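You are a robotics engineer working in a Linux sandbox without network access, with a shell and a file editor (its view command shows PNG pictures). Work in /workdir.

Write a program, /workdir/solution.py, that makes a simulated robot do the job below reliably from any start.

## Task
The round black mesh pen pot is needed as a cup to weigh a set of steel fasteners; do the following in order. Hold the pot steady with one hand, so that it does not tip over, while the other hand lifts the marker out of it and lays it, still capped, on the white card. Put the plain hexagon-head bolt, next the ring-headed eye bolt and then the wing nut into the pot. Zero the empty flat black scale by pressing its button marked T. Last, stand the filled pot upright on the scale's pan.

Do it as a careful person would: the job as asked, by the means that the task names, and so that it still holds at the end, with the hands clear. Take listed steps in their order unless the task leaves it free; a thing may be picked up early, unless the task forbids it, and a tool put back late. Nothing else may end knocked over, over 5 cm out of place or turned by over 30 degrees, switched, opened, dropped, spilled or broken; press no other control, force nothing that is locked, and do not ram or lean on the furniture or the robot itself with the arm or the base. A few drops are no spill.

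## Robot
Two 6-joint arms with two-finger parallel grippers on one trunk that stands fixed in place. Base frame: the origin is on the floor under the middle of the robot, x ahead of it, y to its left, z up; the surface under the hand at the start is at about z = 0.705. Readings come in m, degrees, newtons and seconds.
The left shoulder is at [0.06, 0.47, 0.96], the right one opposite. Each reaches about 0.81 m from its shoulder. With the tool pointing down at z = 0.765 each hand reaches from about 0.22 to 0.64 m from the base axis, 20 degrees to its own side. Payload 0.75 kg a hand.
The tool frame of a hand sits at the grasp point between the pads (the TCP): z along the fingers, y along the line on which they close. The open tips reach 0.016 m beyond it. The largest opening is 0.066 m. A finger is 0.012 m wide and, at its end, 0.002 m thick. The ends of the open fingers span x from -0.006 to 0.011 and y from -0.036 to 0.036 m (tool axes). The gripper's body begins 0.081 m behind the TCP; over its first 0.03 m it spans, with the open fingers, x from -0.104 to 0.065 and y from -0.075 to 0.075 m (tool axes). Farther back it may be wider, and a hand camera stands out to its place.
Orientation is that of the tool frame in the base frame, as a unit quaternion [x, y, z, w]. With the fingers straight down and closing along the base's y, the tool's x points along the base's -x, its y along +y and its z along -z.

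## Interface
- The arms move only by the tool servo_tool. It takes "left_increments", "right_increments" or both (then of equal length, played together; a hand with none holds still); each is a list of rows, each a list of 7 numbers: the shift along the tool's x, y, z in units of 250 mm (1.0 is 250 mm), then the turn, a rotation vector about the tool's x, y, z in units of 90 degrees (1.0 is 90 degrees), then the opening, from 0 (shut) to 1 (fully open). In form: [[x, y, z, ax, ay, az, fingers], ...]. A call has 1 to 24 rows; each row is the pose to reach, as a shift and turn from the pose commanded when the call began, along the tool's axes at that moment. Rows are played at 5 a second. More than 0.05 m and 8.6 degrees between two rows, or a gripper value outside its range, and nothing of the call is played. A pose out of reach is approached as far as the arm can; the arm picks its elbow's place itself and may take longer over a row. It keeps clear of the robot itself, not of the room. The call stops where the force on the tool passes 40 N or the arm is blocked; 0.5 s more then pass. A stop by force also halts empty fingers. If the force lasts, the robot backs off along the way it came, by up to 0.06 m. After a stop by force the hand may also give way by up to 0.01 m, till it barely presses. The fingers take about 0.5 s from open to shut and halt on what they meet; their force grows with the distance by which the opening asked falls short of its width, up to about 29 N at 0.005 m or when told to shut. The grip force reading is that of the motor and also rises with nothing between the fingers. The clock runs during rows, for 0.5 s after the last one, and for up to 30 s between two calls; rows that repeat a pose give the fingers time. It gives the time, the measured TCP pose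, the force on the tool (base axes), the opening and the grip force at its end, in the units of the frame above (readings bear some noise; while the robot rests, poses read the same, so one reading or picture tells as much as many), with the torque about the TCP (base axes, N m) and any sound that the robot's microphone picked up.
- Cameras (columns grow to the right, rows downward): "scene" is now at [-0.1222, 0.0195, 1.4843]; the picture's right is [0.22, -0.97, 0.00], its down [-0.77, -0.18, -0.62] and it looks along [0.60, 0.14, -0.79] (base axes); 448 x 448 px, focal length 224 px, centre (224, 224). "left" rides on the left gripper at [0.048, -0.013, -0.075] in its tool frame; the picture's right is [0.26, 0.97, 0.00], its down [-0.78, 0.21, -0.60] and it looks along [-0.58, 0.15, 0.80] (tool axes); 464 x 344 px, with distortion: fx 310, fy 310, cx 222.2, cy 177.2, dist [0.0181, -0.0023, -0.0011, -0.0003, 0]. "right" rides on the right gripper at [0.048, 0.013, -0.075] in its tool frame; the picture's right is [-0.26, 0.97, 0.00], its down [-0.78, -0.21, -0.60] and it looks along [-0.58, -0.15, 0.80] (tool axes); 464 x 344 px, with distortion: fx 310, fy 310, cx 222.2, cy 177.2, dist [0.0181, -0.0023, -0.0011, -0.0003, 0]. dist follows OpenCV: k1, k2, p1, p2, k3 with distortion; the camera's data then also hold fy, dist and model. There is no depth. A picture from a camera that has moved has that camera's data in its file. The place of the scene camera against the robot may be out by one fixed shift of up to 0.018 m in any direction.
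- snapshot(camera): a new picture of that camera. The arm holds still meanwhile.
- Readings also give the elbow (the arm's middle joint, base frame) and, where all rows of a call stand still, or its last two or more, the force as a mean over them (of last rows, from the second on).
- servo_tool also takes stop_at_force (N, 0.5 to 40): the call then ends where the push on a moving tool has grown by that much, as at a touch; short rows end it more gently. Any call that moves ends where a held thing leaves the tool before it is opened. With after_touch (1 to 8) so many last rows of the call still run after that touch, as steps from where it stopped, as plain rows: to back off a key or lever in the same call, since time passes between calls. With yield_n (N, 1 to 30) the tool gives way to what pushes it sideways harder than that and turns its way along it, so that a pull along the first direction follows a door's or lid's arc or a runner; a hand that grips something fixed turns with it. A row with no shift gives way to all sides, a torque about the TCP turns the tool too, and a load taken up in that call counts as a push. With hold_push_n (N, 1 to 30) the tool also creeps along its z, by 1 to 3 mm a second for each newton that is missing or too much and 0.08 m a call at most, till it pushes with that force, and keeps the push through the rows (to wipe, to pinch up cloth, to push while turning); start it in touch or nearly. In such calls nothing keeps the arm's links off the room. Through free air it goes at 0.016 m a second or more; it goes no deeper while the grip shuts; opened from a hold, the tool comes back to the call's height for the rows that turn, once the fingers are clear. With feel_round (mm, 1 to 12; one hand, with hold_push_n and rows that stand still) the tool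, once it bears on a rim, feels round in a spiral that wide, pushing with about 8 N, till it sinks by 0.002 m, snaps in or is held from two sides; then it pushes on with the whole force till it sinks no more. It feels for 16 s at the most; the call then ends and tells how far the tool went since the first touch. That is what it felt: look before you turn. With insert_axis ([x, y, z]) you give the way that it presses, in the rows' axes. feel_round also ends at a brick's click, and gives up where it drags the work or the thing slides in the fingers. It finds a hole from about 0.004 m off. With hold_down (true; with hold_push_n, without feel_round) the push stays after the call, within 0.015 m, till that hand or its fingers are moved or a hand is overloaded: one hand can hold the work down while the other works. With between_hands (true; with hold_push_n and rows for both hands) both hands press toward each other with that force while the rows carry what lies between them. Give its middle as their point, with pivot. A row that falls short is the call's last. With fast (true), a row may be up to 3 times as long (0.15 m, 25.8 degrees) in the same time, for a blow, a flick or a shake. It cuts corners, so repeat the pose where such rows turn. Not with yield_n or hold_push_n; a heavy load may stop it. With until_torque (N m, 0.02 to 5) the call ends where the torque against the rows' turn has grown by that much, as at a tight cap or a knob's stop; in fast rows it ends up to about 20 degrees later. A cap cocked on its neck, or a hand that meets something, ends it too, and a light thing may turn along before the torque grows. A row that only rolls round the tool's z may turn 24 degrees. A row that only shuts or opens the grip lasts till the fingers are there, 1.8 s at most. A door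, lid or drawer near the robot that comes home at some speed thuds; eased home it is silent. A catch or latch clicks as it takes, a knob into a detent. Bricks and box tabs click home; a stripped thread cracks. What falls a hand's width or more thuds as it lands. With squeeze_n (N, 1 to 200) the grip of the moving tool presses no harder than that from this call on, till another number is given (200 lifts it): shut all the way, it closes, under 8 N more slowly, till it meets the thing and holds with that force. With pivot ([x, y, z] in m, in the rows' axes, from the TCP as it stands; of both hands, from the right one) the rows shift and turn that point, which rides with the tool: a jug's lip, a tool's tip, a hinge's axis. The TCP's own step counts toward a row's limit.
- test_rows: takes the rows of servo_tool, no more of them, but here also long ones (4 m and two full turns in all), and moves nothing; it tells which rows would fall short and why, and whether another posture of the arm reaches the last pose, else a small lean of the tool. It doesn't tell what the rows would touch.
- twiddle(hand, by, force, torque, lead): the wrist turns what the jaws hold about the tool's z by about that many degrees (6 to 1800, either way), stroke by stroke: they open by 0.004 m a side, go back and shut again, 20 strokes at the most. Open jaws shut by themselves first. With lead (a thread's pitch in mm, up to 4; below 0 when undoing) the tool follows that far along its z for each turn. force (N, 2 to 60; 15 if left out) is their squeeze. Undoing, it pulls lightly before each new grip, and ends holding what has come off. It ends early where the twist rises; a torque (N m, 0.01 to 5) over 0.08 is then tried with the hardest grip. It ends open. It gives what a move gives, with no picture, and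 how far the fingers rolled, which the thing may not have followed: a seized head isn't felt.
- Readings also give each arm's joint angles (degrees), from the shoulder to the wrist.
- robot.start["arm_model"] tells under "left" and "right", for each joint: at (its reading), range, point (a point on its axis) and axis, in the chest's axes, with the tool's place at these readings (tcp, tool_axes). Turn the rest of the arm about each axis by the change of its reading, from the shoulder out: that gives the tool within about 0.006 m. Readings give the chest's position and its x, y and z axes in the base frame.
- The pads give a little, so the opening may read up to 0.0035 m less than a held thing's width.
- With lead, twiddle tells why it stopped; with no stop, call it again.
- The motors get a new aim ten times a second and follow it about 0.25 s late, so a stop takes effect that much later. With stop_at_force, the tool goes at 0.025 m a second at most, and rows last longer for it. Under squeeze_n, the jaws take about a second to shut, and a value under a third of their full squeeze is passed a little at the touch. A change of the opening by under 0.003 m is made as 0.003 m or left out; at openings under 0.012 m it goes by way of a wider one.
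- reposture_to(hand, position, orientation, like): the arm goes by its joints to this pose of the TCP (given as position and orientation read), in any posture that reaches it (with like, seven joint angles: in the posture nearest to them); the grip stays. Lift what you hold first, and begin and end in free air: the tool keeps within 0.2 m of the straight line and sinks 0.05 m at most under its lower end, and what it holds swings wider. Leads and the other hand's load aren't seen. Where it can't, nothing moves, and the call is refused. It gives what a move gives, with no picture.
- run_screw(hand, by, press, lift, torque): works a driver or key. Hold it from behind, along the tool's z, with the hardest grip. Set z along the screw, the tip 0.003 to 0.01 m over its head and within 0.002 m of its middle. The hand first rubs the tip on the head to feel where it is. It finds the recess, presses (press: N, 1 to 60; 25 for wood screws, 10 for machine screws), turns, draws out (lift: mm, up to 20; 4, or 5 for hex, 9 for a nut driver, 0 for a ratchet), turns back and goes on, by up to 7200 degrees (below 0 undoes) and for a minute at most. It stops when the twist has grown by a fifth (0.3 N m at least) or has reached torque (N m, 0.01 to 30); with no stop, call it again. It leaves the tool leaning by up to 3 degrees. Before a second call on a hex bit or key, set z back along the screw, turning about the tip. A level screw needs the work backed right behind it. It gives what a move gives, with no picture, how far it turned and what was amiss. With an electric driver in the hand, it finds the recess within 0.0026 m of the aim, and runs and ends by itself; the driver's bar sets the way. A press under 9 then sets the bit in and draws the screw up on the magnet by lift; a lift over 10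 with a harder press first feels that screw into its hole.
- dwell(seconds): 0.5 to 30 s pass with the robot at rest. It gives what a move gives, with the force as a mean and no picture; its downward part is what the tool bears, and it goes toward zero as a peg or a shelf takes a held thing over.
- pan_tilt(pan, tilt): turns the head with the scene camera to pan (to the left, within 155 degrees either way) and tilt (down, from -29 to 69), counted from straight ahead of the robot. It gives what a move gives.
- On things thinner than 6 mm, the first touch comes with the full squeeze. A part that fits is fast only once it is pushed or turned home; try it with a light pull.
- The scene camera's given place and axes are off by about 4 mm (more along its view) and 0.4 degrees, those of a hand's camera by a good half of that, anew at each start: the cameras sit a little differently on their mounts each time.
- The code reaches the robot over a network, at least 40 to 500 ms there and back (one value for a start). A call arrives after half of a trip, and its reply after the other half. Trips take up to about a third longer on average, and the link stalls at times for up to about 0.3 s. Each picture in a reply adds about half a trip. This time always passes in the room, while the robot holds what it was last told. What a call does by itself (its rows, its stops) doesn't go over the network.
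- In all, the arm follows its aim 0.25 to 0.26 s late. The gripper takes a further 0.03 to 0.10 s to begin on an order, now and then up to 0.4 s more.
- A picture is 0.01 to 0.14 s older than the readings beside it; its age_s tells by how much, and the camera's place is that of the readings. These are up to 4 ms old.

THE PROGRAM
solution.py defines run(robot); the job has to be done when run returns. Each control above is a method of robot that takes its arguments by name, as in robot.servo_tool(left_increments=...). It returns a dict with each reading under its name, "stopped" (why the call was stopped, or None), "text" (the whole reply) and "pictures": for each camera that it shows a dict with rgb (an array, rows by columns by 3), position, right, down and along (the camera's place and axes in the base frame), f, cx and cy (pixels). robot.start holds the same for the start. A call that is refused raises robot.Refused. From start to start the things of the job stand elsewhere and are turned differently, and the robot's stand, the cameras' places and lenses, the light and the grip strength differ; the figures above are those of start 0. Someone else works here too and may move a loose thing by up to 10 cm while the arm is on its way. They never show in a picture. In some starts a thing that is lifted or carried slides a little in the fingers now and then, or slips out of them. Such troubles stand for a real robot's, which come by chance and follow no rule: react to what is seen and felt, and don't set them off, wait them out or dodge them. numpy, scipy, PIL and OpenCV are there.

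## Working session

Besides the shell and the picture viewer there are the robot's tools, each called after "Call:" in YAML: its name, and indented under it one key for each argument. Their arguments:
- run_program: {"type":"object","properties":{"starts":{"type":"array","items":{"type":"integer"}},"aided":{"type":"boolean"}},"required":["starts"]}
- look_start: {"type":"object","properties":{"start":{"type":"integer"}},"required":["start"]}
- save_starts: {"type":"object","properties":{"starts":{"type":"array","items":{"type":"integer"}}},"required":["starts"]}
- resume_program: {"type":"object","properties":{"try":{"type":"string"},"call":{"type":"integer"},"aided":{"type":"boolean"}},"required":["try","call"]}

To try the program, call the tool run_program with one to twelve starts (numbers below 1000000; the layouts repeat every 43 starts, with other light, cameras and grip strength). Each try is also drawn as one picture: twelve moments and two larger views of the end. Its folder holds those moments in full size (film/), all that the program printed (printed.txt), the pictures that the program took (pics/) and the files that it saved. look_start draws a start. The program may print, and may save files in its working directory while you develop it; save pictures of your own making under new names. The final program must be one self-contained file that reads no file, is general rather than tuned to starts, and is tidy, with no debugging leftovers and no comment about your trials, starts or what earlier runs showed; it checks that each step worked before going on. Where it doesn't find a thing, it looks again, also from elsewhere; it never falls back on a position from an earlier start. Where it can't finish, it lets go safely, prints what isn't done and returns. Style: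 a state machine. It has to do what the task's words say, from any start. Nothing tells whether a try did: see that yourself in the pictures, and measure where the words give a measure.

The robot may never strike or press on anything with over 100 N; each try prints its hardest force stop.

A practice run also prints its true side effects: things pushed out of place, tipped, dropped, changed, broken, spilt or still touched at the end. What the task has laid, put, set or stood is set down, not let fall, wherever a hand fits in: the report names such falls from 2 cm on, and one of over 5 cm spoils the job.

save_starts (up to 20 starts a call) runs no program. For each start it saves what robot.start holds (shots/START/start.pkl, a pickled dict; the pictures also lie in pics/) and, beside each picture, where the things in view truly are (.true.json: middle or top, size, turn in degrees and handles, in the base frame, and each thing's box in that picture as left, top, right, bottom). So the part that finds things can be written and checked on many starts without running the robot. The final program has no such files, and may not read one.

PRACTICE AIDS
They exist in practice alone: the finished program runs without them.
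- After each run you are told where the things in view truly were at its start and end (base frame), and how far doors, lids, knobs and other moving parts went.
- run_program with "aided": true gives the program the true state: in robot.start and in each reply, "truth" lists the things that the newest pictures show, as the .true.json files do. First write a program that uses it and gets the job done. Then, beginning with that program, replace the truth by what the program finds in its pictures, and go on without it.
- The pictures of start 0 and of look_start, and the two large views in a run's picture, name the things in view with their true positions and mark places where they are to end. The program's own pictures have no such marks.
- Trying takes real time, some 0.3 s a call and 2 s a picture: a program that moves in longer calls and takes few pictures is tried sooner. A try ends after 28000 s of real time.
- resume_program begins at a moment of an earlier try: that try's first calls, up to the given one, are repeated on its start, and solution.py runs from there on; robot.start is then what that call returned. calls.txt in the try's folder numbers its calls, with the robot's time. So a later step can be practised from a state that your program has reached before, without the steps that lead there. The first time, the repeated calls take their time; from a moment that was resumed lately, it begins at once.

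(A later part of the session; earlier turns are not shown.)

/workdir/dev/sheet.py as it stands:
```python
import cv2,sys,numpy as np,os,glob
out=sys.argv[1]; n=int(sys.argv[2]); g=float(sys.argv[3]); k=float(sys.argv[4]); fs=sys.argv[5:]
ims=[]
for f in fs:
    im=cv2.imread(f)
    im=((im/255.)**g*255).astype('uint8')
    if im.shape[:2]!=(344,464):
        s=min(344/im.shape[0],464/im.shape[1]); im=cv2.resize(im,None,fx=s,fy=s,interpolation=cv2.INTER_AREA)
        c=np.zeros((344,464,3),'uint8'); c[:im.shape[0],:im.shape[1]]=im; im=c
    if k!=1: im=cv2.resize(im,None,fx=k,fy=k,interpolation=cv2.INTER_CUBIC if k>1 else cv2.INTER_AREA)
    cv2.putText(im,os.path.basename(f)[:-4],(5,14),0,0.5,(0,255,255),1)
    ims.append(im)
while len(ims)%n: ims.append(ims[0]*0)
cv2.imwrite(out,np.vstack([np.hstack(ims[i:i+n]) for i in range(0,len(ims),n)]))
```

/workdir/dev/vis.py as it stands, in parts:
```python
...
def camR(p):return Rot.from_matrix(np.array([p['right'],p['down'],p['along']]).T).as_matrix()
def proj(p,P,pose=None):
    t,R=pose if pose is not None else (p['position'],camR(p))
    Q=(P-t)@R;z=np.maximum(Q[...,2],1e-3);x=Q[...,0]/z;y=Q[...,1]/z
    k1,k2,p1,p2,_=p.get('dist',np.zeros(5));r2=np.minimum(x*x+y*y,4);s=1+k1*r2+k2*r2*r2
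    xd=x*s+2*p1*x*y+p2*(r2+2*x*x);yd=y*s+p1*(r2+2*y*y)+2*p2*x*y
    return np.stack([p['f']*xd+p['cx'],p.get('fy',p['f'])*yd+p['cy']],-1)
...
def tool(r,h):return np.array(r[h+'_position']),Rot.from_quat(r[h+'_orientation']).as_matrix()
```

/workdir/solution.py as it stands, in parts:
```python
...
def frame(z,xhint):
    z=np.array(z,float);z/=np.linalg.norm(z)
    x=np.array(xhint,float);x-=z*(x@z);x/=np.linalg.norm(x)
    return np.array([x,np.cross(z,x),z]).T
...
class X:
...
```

```bash
cd /workdir; grep -v "stops so far" runs/007_start9/printed.txt | awk '/ err \[/ && !/ at /{printf "%s",$0; next}{print}' | sed 's/  */ /g; s/right err//g; s/left err//g' | cut -c1-330 | head -60
```

```text
  [ 0.5 -0.3 5.9]  [ 0.6 0.5 -0.1]  [ 1.6 -1.2 7.4]  [ 0.6 -1. 3.6]  [ 0.2 0.1 -0.5]left at [ 0.4723 -0.0303 0.791 ] err [ 1.9 -2.6 10.4] [-0.7 -0.6 -0.1] F [-4.0, 4.6, 6.4] w 0.0072 33.4 t 16.6
 pen pot {'centre': [0.446, -0.043, 0.757], 'yaw': -98.0, 'tilt': 5, 'foot_top_z': [0.705, 0.809]}
 marker {'centre': [0.445, -0.031, 0.768], 'yaw': -143.0, 'tilt': 29, 'foot_top_z': [0.709, 0.828]}
alpha 51.362012461042504
  [-1.6 -0.4 3. ]  [-0.7 -0.4 -0. ]  [-1.5 -1.5 4.9]  [ 0.7 0.5 -0.9]right at [ 0.4111 -0.0538 0.8252] err [-0.8 0.1 4.4] [0.2 0.1 0.2] F [-6.4, -5.5, 6.4] w 0.0 23.8 t 32.8
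 pen pot {'centre': [0.449, -0.042, 0.757], 'yaw': -98.0, 'tilt': 5, 'foot_top_z': [0.705, 0.81]}
 marker {'centre': [0.448, -0.03, 0.768], 'yaw': -146.0, 'tilt': 29, 'foot_top_z': [0.709, 0.828]}
 marker cap {'centre': [0.425, -0.021, 0.814], 'yaw': -146.0, 'tilt': 29, 'foot_top_z': [0.787, 0.84]}
right at [ 0.3578 -0.0542 0.9405] err [ 1.9 1.2 -8.7] [-0.4 0.9 0.1] F [11.0, 11.1, -6.9] w 0.0 24.0 t 36.7
 pen pot {'centre': [0.448, -0.043, 0.757], 'yaw': -98.0, 'tilt': 4, 'foot_top_z': [0.705, 0.809]}
 marker {'centre': [0.447, -0.03, 0.768], 'yaw': -146.0, 'tilt': 30, 'foot_top_z': [0.709, 0.827]}
 marker cap {'centre': [0.423, -0.022, 0.813], 'yaw': -146.0, 'tilt': 30, 'foot_top_z': [0.787, 0.839]}
  [ 1.8 -0.5 3.9]  [0.9 0.1 0. ] marker {'centre': [0.447, -0.031, 0.768], 'yaw': -146.0, 'tilt': 30, 'foot_top_z': [0.709, 0.827]}
 marker cap {'centre': [0.423, -0.022, 0.813], 'yaw': -146.0, 'tilt': 30, 'foot_top_z': [0.787, 0.839]}
  [0.8 0.4 4.5]  [ 0.7 -0.2 -0. ] marker {'centre': [0.447, -0.031, 0.768], 'yaw': -146.0, 'tilt': 30, 'foot_top_z': [0.709, 0.827]}
 marker cap {'centre': [0.423, -0.022, 0.813], 'yaw': -146.0, 'tilt': 30, 'foot_top_z': [0.787, 0.839]}
right at [ 0.2646 -0.0468 0.7229] err [1. 1.2 4.5] [ 0.3 -0.2 -0.1] F [-3.7, -4.7, 6.2] w 0.0399 0.1 t 57.1
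 marker {'centre': [0.447, -0.031, 0.768], 'yaw': -146.0, 'tilt': 30, 'foot_top_z': [0.709, 0.827]}
 marker cap {'centre': [0.423, -0.022, 0.813], 'yaw': -146.0, 'tilt': 30, 'foot_top_z': [0.787, 0.839]}
 marker {'centre': [0.447, -0.031, 0.768], 'yaw': -146.0, 'tilt': 30, 'foot_top_z': [0.709, 0.827]}
 marker cap {'centre': [0.423, -0.022, 0.813], 'yaw': -146.0, 'tilt': 30, 'foot_top_z': [0.787, 0.839]}
left at [ 0.4739 -0.0299 0.7913] err [ 3.5 -2.2 10.7] [-0.7 -0.8 -0.2] F [2.9, -2.8, -1.0] w 0.0251 0.0 t 63.9
  [3.2 4.5 7.1]  [ 0.3 -0.3 -0.8] bolt {'centre': [0.295, -0.119, 0.714], 'yaw': 72.0, 'tilt': 0, 'foot_top_z': [0.705, 0.722]}
  [ 0.8 -0.3 4.4]  [0.6 0.5 0.1] bolt {'centre': [0.295, -0.119, 0.714], 'yaw': 72.0, 'tilt': 0, 'foot_top_z': [0.705, 0.722]}
right at [ 0.2955 -0.1189 0.722 ] err [1.4 2.2 4.9] [ 0.4 -0. -0.1] F [-3.5, -5.3, 5.5] w 0.0084 33.3 t 87.7
right at [ 0.2931 -0.125 0.8773] err [ -2.7 -3.6 -14.6] [-1.4 1.2 0. ] F [-1.0, -0.6, -11.0] w 0.0084 32.0 t 90.2
 bolt {'centre': [0.291, -0.124, 0.87], 'yaw': 72.0, 'tilt': 3, 'foot_top_z': [0.86, 0.88]}
  [0.3 2.2 7.6]  [-0.8 -0.1 -3.1]  [-1. -0.6 -4.5]  [-0.6 -1. -4.6] bolt {'centre': [0.449, -0.053, 0.805], 'yaw': 44.0, 'tilt': 4, 'foot_top_z': [0.794, 0.816]}
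 pen pot {'centre': [0.443, -0.044, 0.754], 'yaw': -90.0, 'tilt': 0, 'foot_top_z': [0.705, 0.803]}
right at [ 0.4501 -0.0539 0.8131] err [-1.9 -0.5 -8. ] [-1. 0.8 0.1] F [2.4, 1.8, 0.7] w 0.0163 0.0 t 104.6
right at [ 0.4484 -0.0532 0.8626] err [ -1.9 -0.8 -18.8] [-1.3 1.5 0. ] F [11.1, 11.5, -3.0] w 0.06 0.1 t 108.5
 bolt {'centre': [0.448, -0.046, 0.717], 'yaw': 27.0, 'tilt': 60, 'foot_top_z': [0.704, 0.731]}
 pen pot {'centre': [0.443, -0.045, 0.754], 'yaw': -90.0, 'tilt': 0, 'foot_top_z': [0.705, 0.803]}
  [2.7 4.4 7. ]  [-0.5 1.3 -0.4] eye bolt {'centre': [0.399, -0.202, 0.709], 'yaw': -25.0, 'tilt': 0, 'foot_top_z': [0.705, 0.713]}
  [-1.2 1.8 4.4]  [-1. 1.2 -0.2] eye bolt {'centre': [0.399, -0.202, 0.709], 'yaw': -25.0, 'tilt': 0, 'foot_top_z': [0.705, 0.713]}
right at [ 0.3985 -0.203 0.7207] err [-0.8 2.6 4.4] [ 0.4 0. -0.2] F [-5.9, -4.7, 6.9] w 0.0065 33.3 t 123.5
right at [ 0.396 -0.2062 0.8764] err [ -3. -1.7 -14.5] [-0.9 1.6 -0.1] F [-1.2, -0.8, -10.2] w 0.0065 33.0 t 126.0
 eye bolt {'centre': [0.396, -0.205, 0.865], 'yaw': -25.0, 'tilt': 2, 'foot_top_z': [0.86, 0.871]}
  [2.4 1.7 7. ]  [-0.4 -0.5 -1.8]  [-0.9 -0.1 -2.5]  [-1.1 -0.3 -2.9] eye bolt {'centre': [0.448, -0.05, 0.824], 'yaw': 45.0, 'tilt': 5, 'foot_top_z': [0.816, 0.831]}
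 pen pot {'centre': [0.443, -0.045, 0.754], 'yaw': -90.0, 'tilt': 0, 'foot_top_z': [0.705, 0.803]}
right at [ 0.4479 -0.0537 0.8344] err [-2.4 -0.3 -2.7] [-0.1 0.5 -0.4] F [-3.6, -5.0, -1.5] w 0.0144 0.0 t 141.2
right at [ 0.4473 -0.0547 0.8604] err [ -3. -2.3 -21. ] [-1.8 1.7 0.1] F [8.1, 10.3, -5.4] w 0.0597 0.0 t 145.1
 eye bolt {'centre': [0.449, -0.05, 0.807], 'yaw': 45.0, 'tilt': 0, 'foot_top_z': [0.803, 0.811]}
 pen pot {'centre': [0.443, -0.045, 0.754], 'yaw': -90.0, 'tilt': 0, 'foot_top_z': [0.705, 0.803]}
  [0.8 2.3 6.4]  [-1.4 0.8 -2.1]  [-0.8 0.2 -3.2]  [-0.3 -1. -4. ] wing nut {'centre': [0.537, -0.042, 0.715], 'yaw': -93.0, 'tilt': 0, 'foot_top_z': [0.705, 0.724]}
  [ 3.4 3.2 13.6]  [ 4. 4.5 13.6]  [ 5.8 4.4 14.2] STOP stopped in row 2 (right hand): the force on the tool passed its limit at 40 N (the readings are from after the stop); the commanded pose is now the measured one
  [ 4.5 4.8 13.8] wing nut {'centre': [0.537, -0.042, 0.715], 'yaw': -93.0, 'tilt': 0, 'foot_top_z': [0.705, 0.724]}
right at [ 0.5392 -0.0469 0.7327] err [ 4.2 3.6 14.1] [ 1. -0.6 -0.6] F [-22.7, -15.2, 8.9] w 0.0 26.0 t 168.3
right at [ 0.5329 -0.0537 0.8661] err [ -2.7 -3.1 -22.5] [-1.4 1.4 0.1] F [-3.6, -0.7, -9.2] w 0.0 25.6 t 170.7
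 wing nut {'centre': [0.537, -0.042, 0.715], 'yaw': -92.0, 'tilt': 0, 'foot_top_z': [0.705, 0.724]}
  [ 3.1 2.6 11.6]  [-0.5 -0. 0.3] wing nut {'centre': [0.537, -0.042, 0.715], 'yaw': -92.0, 'tilt': 0, 'foot_top_z': [0.705, 0.724]}
 pen pot {'centre': [0.444, -0.042, 0.754], 'yaw': -92.0, 'tilt': 0, 'foot_top_z': [0.705, 0.803]}
right at [ 0.4492 -0.0534 0.7868] err [ 2.1 1.5 10.3] [ 0.2 -1.2 0.1] F [1.5, 1.5, 0.8] w 0.008 0.0 t 182.0
right at [ 0.4485 -0.0565 0.8673] err [ -1.8 -4.1 -14.1] [-1.6 0.9 0.1] F [1.8, 1.4, -6.4] w 0.06 0.0 t 186.2
 wing nut {'centre': [0.537, -0.042, 0.715], 'yaw': -92.0, 'tilt': 0, 'foot_top_z': [0.705, 0.724]}
 pen pot {'centre': [0.443, -0.045, 0.754], 'yaw': -95.0, 'tilt': 0, 'foot_top_z': [0.705, 0.803]}
  [ 1. -4.3 4.9]  [ 0.3 -1.2 0. ]left at [0.3315 0.1201 0.7461] err [ 0.5 -4.5 4.6] [-0.6 -0.4 0.1] F [0.9, -2.7, 6.3] w 0.0 26.1 t 198.0
left at [0.331 0.1211 0.7427] err [-0. -3.5 4.2] [-0.4 -0.2 0.1] F [-2.2, 2.1, 5.3] w 0.0 26.3 t 199.5
left at [0.331 0.1211 0.7404] err [-0. -3.5 4.9] [-0.5 -0.2 0.1] F [-2.5, 2.7, 8.2] w 0.0 25.7 t 200.8
left at [0.3311 0.121 0.7402] err [ 0.1 -3.6 7.7] [-0.5 -0.2 0.1] F [-4.7, 5.7, 14.7] w 0.0 25.8 t 202.3
```

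View /workdir/runs/007_start9/film.png

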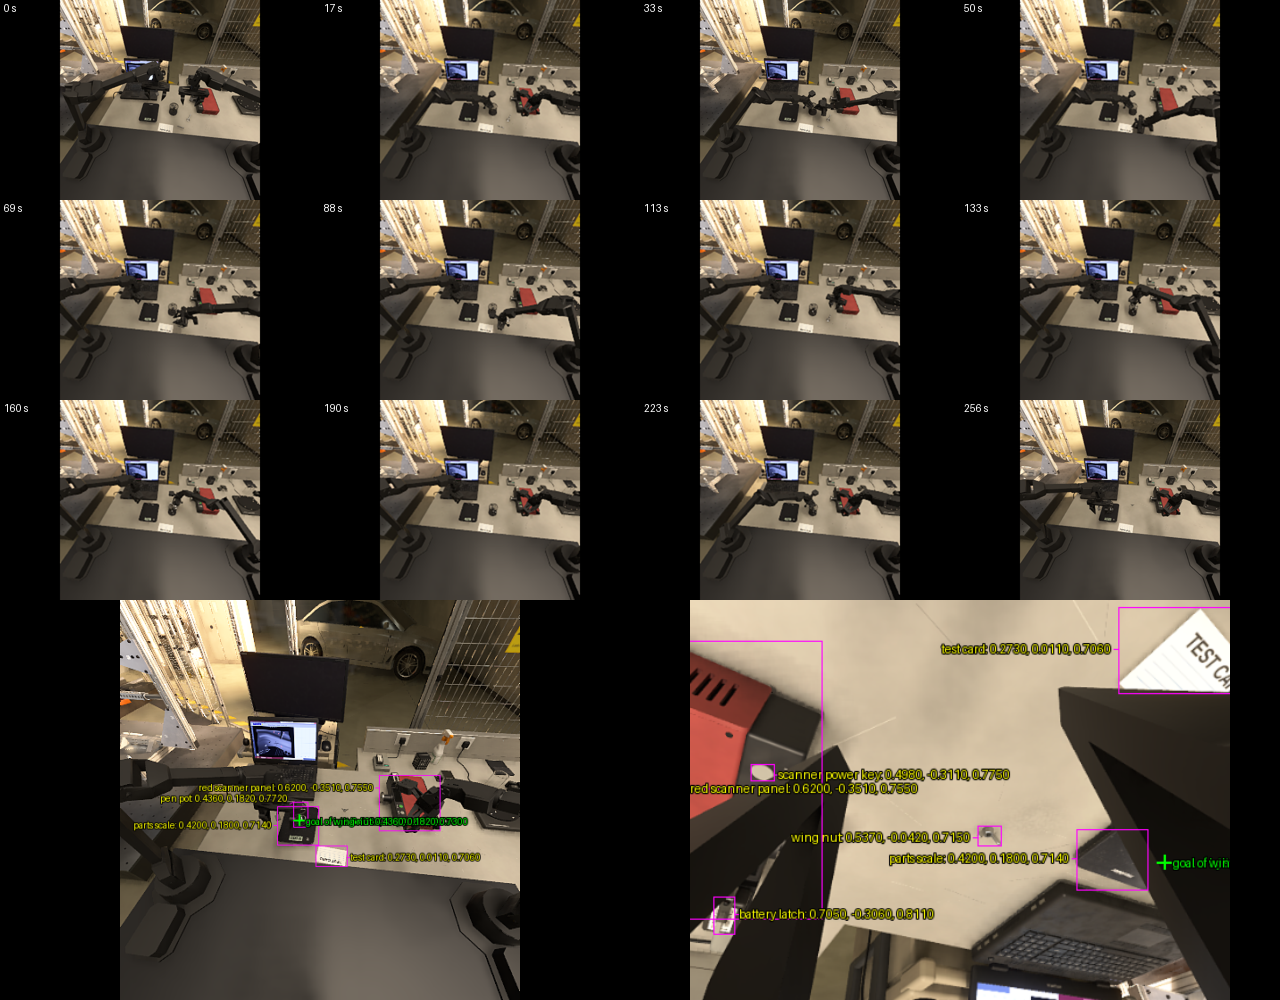

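```bash
cd /workdir; grep -i "sound\|click\|thud\|beep" runs/007_start9/printed.txt | sort | uniq -c | cut -c1-200; cd runs/007_start9/pics; F=($(ls *_left.png *_right.png | sort)); echo ${#F[@]}; python3 ../../../dev/sheet.py ../../../dev/s.png 4 0.6 0.85 ${F[2]} ${F[3]} ${F[4]} ${F[5]} ${F[6]} ${F[12]} ${F[14]} ${F[15]} ${F[17]} ${F[19]} ${F[21]} ${F[22]} ${F[27]} ${F[30]} ${F[32]} ${F[34]}
```

```text
      1   ! ['heard: click', 'stops so far: 1, the hardest at 40 N']
35
```

View /workdir/dev/s.png

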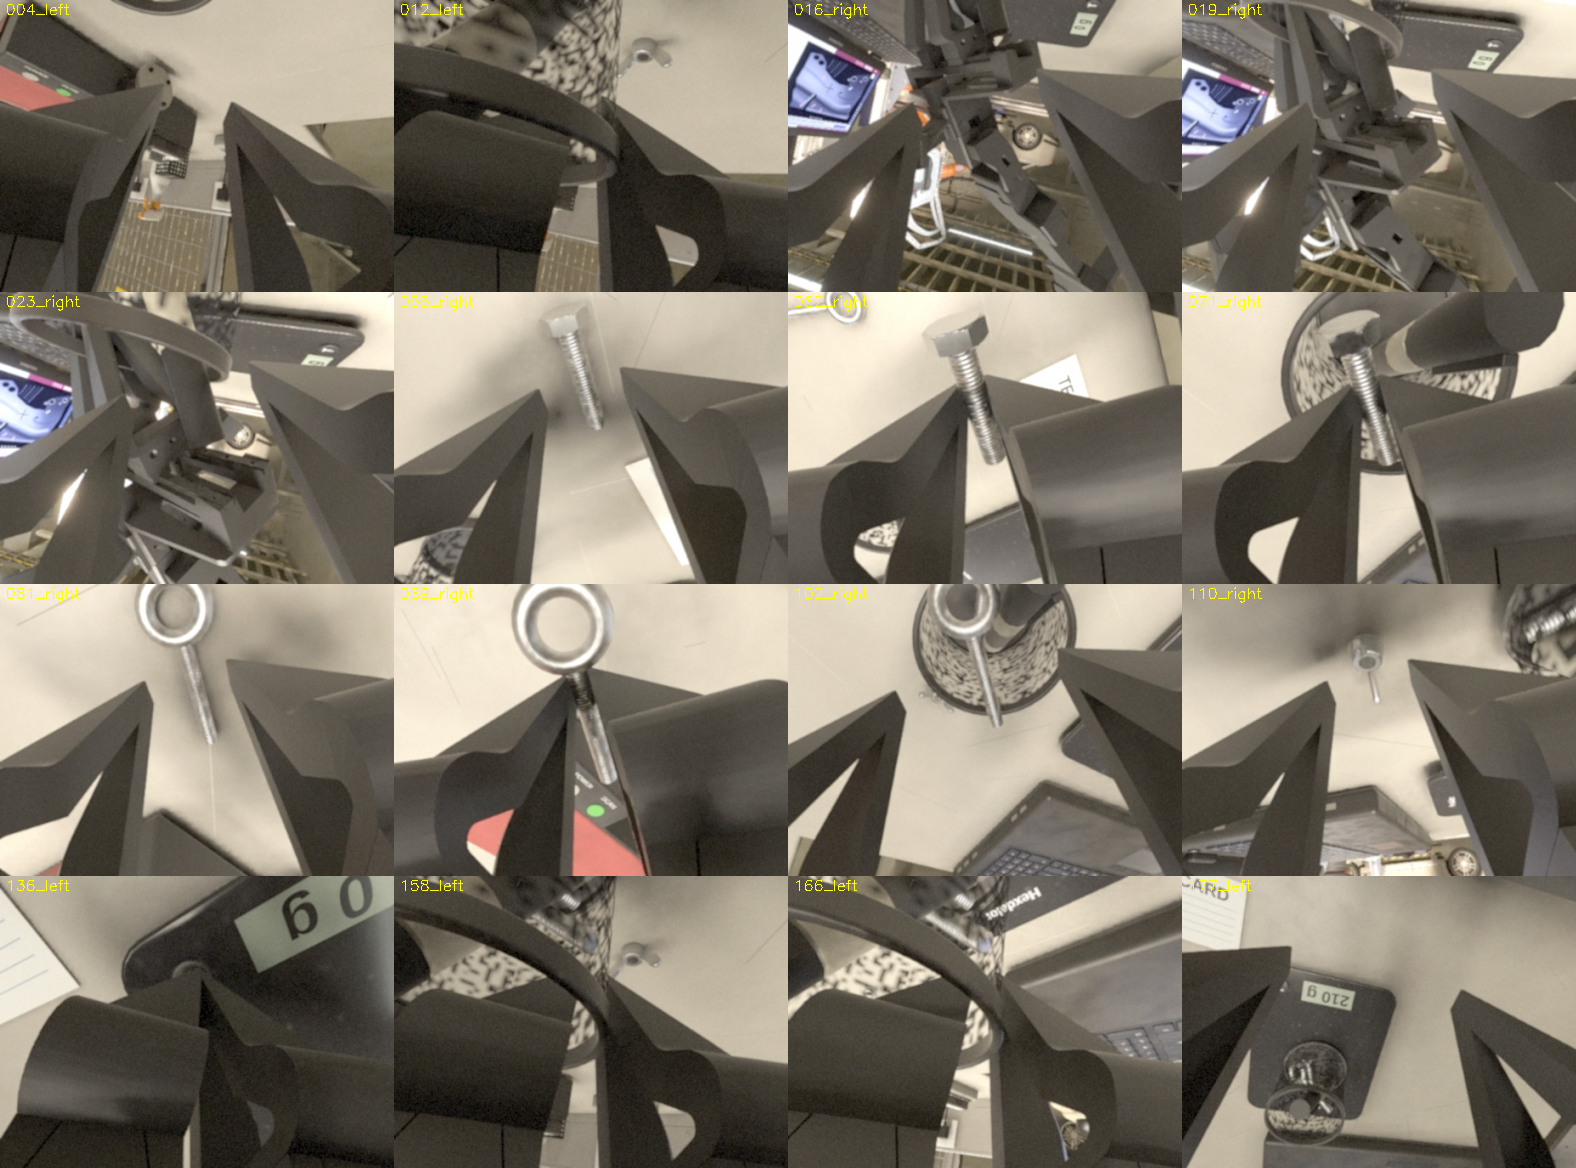

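```bash
mkdir -p /workdir/parts; cd /workdir
cat > parts/p1_geometry.py <<'E'
"""Weigh three steel fasteners in a mesh pen pot, with two soft arms and their cameras.

The program is a state machine (see Job). It first calibrates each arm and its camera against the
things on the table, then looks again before every grip and checks every step by sight or by feel.
Lengths are in metres, angles in radians, places in the base frame.
"""
import itertools

import cv2
import numpy as np
from scipy.ndimage import map_coordinates
from scipy.optimize import least_squares
from scipy.spatial.transform import Rotation

DEG = np.pi / 180
UP = np.array([0.0, 0.0, 1.0])
SIDES = ("left", "right")

# ---------------------------------------------------------------------------------------------
# Sizes of the things and of the robot
# ---------------------------------------------------------------------------------------------

TABLE = 0.705
POT_RADIUS, POT_INSIDE, POT_HEIGHT, POT_FLOOR = 0.040, 0.036, 0.098, 0.003
SCALE_HALF, SCALE_HEIGHT = (0.110, 0.085), 0.018   # the scale's x runs from its display to its back
DISPLAY_AT, DISPLAY_HALF = (-0.086, 0.0), (0.013, 0.031)
BUTTON_AT, BUTTON_HEIGHT = (-0.086, -0.055), 0.021
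PAN_AT = (0.018, 0.0)
CARD_HALF, CARD_HEIGHT = (0.0635, 0.038), 0.002
MARKER_LENGTH, MARKER_RADIUS, CAP_LENGTH = 0.136, 0.009, 0.045

SHOULDER = {"left": np.array([0.06, 0.47, 0.96]), "right": np.array([0.06, -0.47, 0.96])}
JOINT_SIGN = {"left": np.array([-1, 1, 1, -1, 1, -1]), "right": np.ones(6)}
UPPER_ARM, UPPER_BEND, FOREARM, HAND = 0.30584, 0.19579, 0.3, 0.1997
JOINT_LOW = np.array([-60, -60, 27, -160, 14, -165]) * DEG    # clear of the stops, of the
JOINT_HIGH = np.array([120, 66, 165, 160, 121, 165]) * DEG    # straight elbow and straight wrist
DECK_FRONT, DECK_TOP = 0.185, 0.835
FULL_OPENING, TIP = 0.066, 0.016

# A shut finger, section by section along the tool's z: z, x from, x to, y from, y to.
FINGER = np.array([[0.016, -0.0035, 0.0085, 0.000, 0.002],
                   [0.002, -0.0088, 0.0112, 0.001, 0.007],
                   [-0.012, -0.014, 0.014, 0.002, 0.012],
                   [-0.022, -0.018, 0.016, 0.002, 0.017],
                   [-0.032, -0.022, 0.018, 0.003, 0.021],
                   [-0.048, -0.028, 0.023, 0.004, 0.026],
                   [-0.060, -0.034, 0.034, 0.005, 0.028],
                   [-0.079, -0.036, 0.036, 0.005, 0.028]])
# The gripper's body as boxes in the tool frame: rail, upper mount, camera, wrist.
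BODY = np.array([[[-0.040, -0.078, -0.135], [0.040, 0.078, -0.079]],
                 [[-0.106, -0.030, -0.150], [-0.040, 0.030, -0.079]],
                 [[0.030, -0.028, -0.098], [0.066, 0.028, -0.068]],
                 [[-0.045, -0.035, -0.225], [0.035, 0.035, -0.135]]])
LINK_RADIUS = 0.04
CAMERA_AT = {"left": np.array([0.048, -0.013, -0.075]), "right": np.array([0.048, 0.013, -0.075])}


# ---------------------------------------------------------------------------------------------
# Geometry; the functions take single values or whole arrays of candidates
# ---------------------------------------------------------------------------------------------

def unit(v):
    v = np.asarray(v, float)
    return v / np.maximum(np.linalg.norm(v, axis=-1, keepdims=True), 1e-12)


def dot(a, b):
    return (a * b).sum(-1)


def heading(angle):
    return np.stack([np.cos(angle), np.sin(angle), np.zeros_like(angle, float)], -1)


def turn(axis, angle):
    """Rotation matrices about the x (0), y (1) or z (2) axis."""
    angle = np.asarray(angle, float)
    i, j = (axis + 1) % 3, (axis + 2) % 3
    R = np.zeros(angle.shape + (3, 3))
    R[..., axis, axis] = 1
    R[..., i, i] = R[..., j, j] = np.cos(angle)
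    R[..., j, i] = np.sin(angle)
    R[..., i, j] = -np.sin(angle)
    return R


def spin(vector):
    return Rotation.from_rotvec(vector).as_matrix()


def spin_of(R):
    return Rotation.from_matrix(R).as_rotvec()


def flip(R):
    return np.swapaxes(R, -1, -2)


def apply(R, v):
    return np.einsum("...ij,...j->...i", R, v)


def place(p, R, points):
    """Points given in the frames (p, R), in the base frame."""
    return points @ flip(R) + np.asarray(p)[..., None, :]


def tool_frame(z, y):
    """Tool axes with the fingers along z, closing as nearly along y as that allows."""
    z = unit(z)
    y = unit(y - z * dot(y, z)[..., None])
    return np.stack([np.cross(y, z), y, z], -1)


def choices(*values):
    """Every combination of the values, as one array for each of them."""
    return [a.ravel() for a in np.meshgrid(*values, indexing="ij")]


def arm_points(side, q):
    """Elbow, wrist, TCP and tool axes at the joint angles q."""
    q = np.moveaxis(np.asarray(q, float), -1, 0)
    waist = turn(2, q[0])
    elbow = SHOULDER[side] + UPPER_ARM * (waist @ turn(1, q[1] + UPPER_BEND))[..., 2]
    forearm = waist @ turn(1, q[1] + q[2])
    wrist = elbow + FOREARM * forearm[..., 2]
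    R = forearm @ turn(2, q[3]) @ turn(1, q[4]) @ turn(2, q[5])
    return elbow, wrist, wrist + HAND * R[..., 2], R


def forward(side, q):
    return arm_points(side, q)[2:]


def inverse(side, p, R):
    """Joint angles for a tool pose, with the elbow up; out of reach they stretch toward it."""
    w = p - HAND * R[..., 2] - SHOULDER[side]
    bend = np.arccos(np.clip((dot(w, w) - UPPER_ARM ** 2 - FOREARM ** 2) / (2 * UPPER_ARM * FOREARM), -1, 1))
    waist = np.arctan2(w[..., 1], w[..., 0])
    upper = (np.arctan2(np.hypot(w[..., 0], w[..., 1]), w[..., 2])
             - np.arctan2(FOREARM * np.sin(bend), UPPER_ARM + FOREARM * np.cos(bend)))
    M = flip(turn(2, waist) @ turn(1, upper + bend)) @ R
    return np.stack([waist, upper - UPPER_BEND, bend + UPPER_BEND, np.arctan2(M[..., 1, 2], M[..., 0, 2]),
                     np.arccos(np.clip(M[..., 2, 2], -1, 1)), np.arctan2(M[..., 2, 1], -M[..., 2, 0])], -1)


def joint_margin(q):
    return np.minimum(q - JOINT_LOW, JOINT_HIGH - q).min(-1)


def finger_corners(opening):
    """Corners of both fingers' sections in the tool frame: finger, section, corner, xyz."""
    half = 0.525 * opening
    return np.array([[[(x, sign * (y + half), s[0]) for x in s[1:3] for y in s[3:5]] for s in FINGER]
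                     for sign in (-1, 1)])


def box_surface(low, high, spacing):
    axes = [np.linspace(a, b, int(np.ceil((b - a) / spacing)) + 1) for a, b in zip(low, high)]
    points = np.stack(choices(*axes), -1)
    return points[(np.isclose(points, low) | np.isclose(points, high)).any(1)]


BODY_POINTS = np.vstack([box_surface(low, high, 0.03) for low, high in BODY])


def hand_points(opening):
    return np.vstack([finger_corners(opening).reshape(-1, 3), BODY_POINTS])


# Obstacles are functions that give the distance from points to their surface.

def box(p, R, low, high):
    middle, half = (np.add(low, high)) / 2, np.subtract(high, low) / 2

    def distance(points):
        d = np.abs((points - p) @ R - middle) - half
        return np.linalg.norm(np.maximum(d, 0), axis=-1) + np.minimum(d.max(-1), 0)
    return distance


def capsule(a, b, radius):
    def distance(points):
        along = np.clip((points - a) @ (b - a) / ((b - a) @ (b - a)), 0, 1)
        return np.linalg.norm(points - a - along[..., None] * (b - a), axis=-1) - radius
    return distance


def tube(foot, inner, outer, height):
    def distance(points):
        r = np.linalg.norm(points[..., :2] - foot[:2], axis=-1)
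        aside, above = np.maximum(r - outer, inner - r), points[..., 2] - foot[2] - height
        return np.hypot(np.maximum(aside, 0), np.maximum(above, 0)) + np.minimum(np.maximum(aside, above), 0)
    return distance


def table_top(points):
    return points[..., 2] - TABLE


DECK = box(np.zeros(3), np.eye(3), (-0.3, -0.62, 0.7), (DECK_FRONT, 0.62, DECK_TOP))


def arm_obstacles(side, q, opening):
    elbow, wrist, p, R = arm_points(side, q)
    corners = finger_corners(opening)
    fingers = [corners[:, i:j + 1].reshape(-1, 3) for i, j in ((0, 2), (2, 4), (4, 7))]
    return ([box(p, R, low, high) for low, high in BODY] + [box(p, R, f.min(0), f.max(0)) for f in fingers]
            + [capsule(SHOULDER[side], elbow, LINK_RADIUS), capsule(elbow, wrist, LINK_RADIUS)])


def gap(points, obstacles):
    """The least distance between each set of points and the obstacles."""
    return np.min([obstacle(points).min(-1) for obstacle in obstacles], axis=0)


def arm_gap(side, q, points, obstacles):
    """The least distance between the obstacles and the forearm with the given points of the hand."""
    elbow, wrist, p, R = arm_points(side, q)
    forearm = elbow[..., None, :] + np.linspace(0, 1, 7)[:, None] * (wrist - elbow)[..., None, :]
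    return np.minimum(gap(place(p, R, points), obstacles), gap(forearm, obstacles) - LINK_RADIUS)


def shortfall(value, wanted):
    """A cost that is 0 where the value is as large as wanted and 1 where it is 0."""
    return np.maximum(1 - value / wanted, 0) ** 2

E
cat > dev/fing.py <<'E'
import sys;sys.path.insert(0,'dev')
from vis import *
from scipy.optimize import least_squares
np.set_printoptions(precision=2,suppress=True,linewidth=200)
# silhouette lines of one finger: inner rear edge, tip edge, outer front edge
def lines(g,s):
    xa,xb,y,yo,xc,yc,xd,yd=g
    A=np.array([xa,s*y,0.016]);B=np.array([xb,s*y,0.016]);A2=np.array([xa,s*yo,0.016])
    return [(B,np.array([xc,s*yc,-0.02]),np.linspace(0.08,0.9,12)),(A,B,np.linspace(0.2,0.8,5)),(A2,np.array([xd,s*yd,-0.02]),np.linspace(0.08,0.6,10))]
def pts(g):
    P=[];T=[]
    for s in(-1,1):
        for a,b,t in lines(g,s):P.append(a+t[:,None]*(b-a));T.append(np.tile((b-a)/np.linalg.norm(b-a),(len(t),1)))
    return np.vstack(P),np.vstack(T)
V=[]
for s in range(43):
    d=pickle.load(open(f'shots/{s}/start.pkl','rb'))
    for h in('left','right'):
        p=d['pictures'][h];tp,tR=tool(d,h)
        g=cv2.GaussianBlur(np.sqrt(p['rgb'].astype('f4').mean(2)/255),(0,0),0.8)
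        V.append(dict(p=p,c=tR.T@(p['position']-tp),R=tR.T@camR(p),gx=cv2.Sobel(g,-1,1,0)/8,gy=cv2.Sobel(g,-1,0,1)/8,m=np.zeros(3)))
g=np.array([0.0085,-0.0035,0.0347,0.0365,-0.017,0.037,0.0155,0.049])
for rng in(22,12,6,4,3,3):
    for v in V:
        P,T=pts(g);pose=(v['c']+v['m'],v['R']);uv=proj(v['p'],P,pose);t=proj(v['p'],P+1e-3*T,pose)-uv
        n=np.c_[t[:,1],-t[:,0]];n/=np.linalg.norm(n,axis=1)[:,None]
        inside=proj(v['p'],np.c_[np.zeros(len(P)),np.sign(P[:,1])*0.042,np.full(len(P),-0.01)],pose);n*=-np.sign(((inside-uv)*n).sum(1))[:,None]
        s=np.arange(-rng,rng+.1,.25);X=uv[:,None]+s[None,:,None]*n[:,None];f=lambda im:map_coordinates(im,[X[...,1],X[...,0]],order=1)
        pr=f(v['gx'])*n[:,:1]+f(v['gy'])*n[:,1:];j=pr.argmax(1);v['ok']=(pr.max(1)>0.04)&(j>0)&(j<len(s)-1);v['U']=uv+s[j][:,None]*n;v['n']=n
    def res(v,g,m):return (((proj(v['p'],pts(g)[0],(v['c']+m,v['R']))-v['U'])*v['n']).sum(1))[v['ok']]
    for it in range(4):
        for v in V:v['m']=least_squares(lambda m:np.r_[res(v,g,m),m/0.002],v['m'],loss='cauchy',x_scale=1e-3).x
        for k in(0,1):
            mean=np.mean([v['m'] for v in V[k::2]],0)
            if rng>3:
                for v in V[k::2]:v['m']=v['m']-mean
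        g=least_squares(lambda g:np.concatenate([res(v,g,v['m']) for v in V]),g,loss='cauchy',x_scale=1e-3).x
    e=np.concatenate([res(v,g,v['m']) for v in V]);M=np.array([v['m'] for v in V])*1e3
    print(g*1e3,np.median(np.abs(e)).round(2),len(e),M[::2].mean(0),M[1::2].mean(0),M.std(0))
print(V[18]['m']*1e3,V[19]['m']*1e3,V[24]['m']*1e3,V[25]['m']*1e3)
E
python3 dev/fing.py
```

```text
[  8.24  -1.18  33.05  35.49 -12.97  36.11  15.91  49.44] 0.52 4010 [ 0.  0. -0.] [-0.  0.  0.] [2.27 1.46 2.91]
[  8.28  -1.39  33.02  35.27 -12.96  36.    15.91  49.47] 0.47 3795 [-0.  0.  0.] [ 0. -0. -0.] [2.24 1.46 2.88]
[  8.27  -1.4   33.04  35.26 -12.98  36.    15.91  49.44] 0.45 3629 [-0. -0.  0.] [0. 0. 0.] [2.22 1.46 2.76]
[  8.27  -1.42  33.06  35.2  -13.01  36.01  15.85  49.54] 0.42 3580 [-0.  0.  0.] [ 0. -0. -0.] [2.2  1.47 2.62]
[  8.11  -1.49  33.07  35.9  -14.14  36.49  15.46  50.94] 0.21 3543 [0.15 0.03 0.1 ] [-0.19  0.13  0.26] [2.2  1.51 2.31]
[  8.09  -1.5   33.07  35.99 -14.38  36.6   15.35  51.34] 0.22 3537 [0.12 0.   0.22] [-0.2   0.16  0.28] [2.18 1.52 2.3 ]
[ 0.09 -1.09 -0.83] [-3.54 -1.72  2.18] [ 1.76  0.98 -1.54] [-0.01 -2.62  2.01]
```

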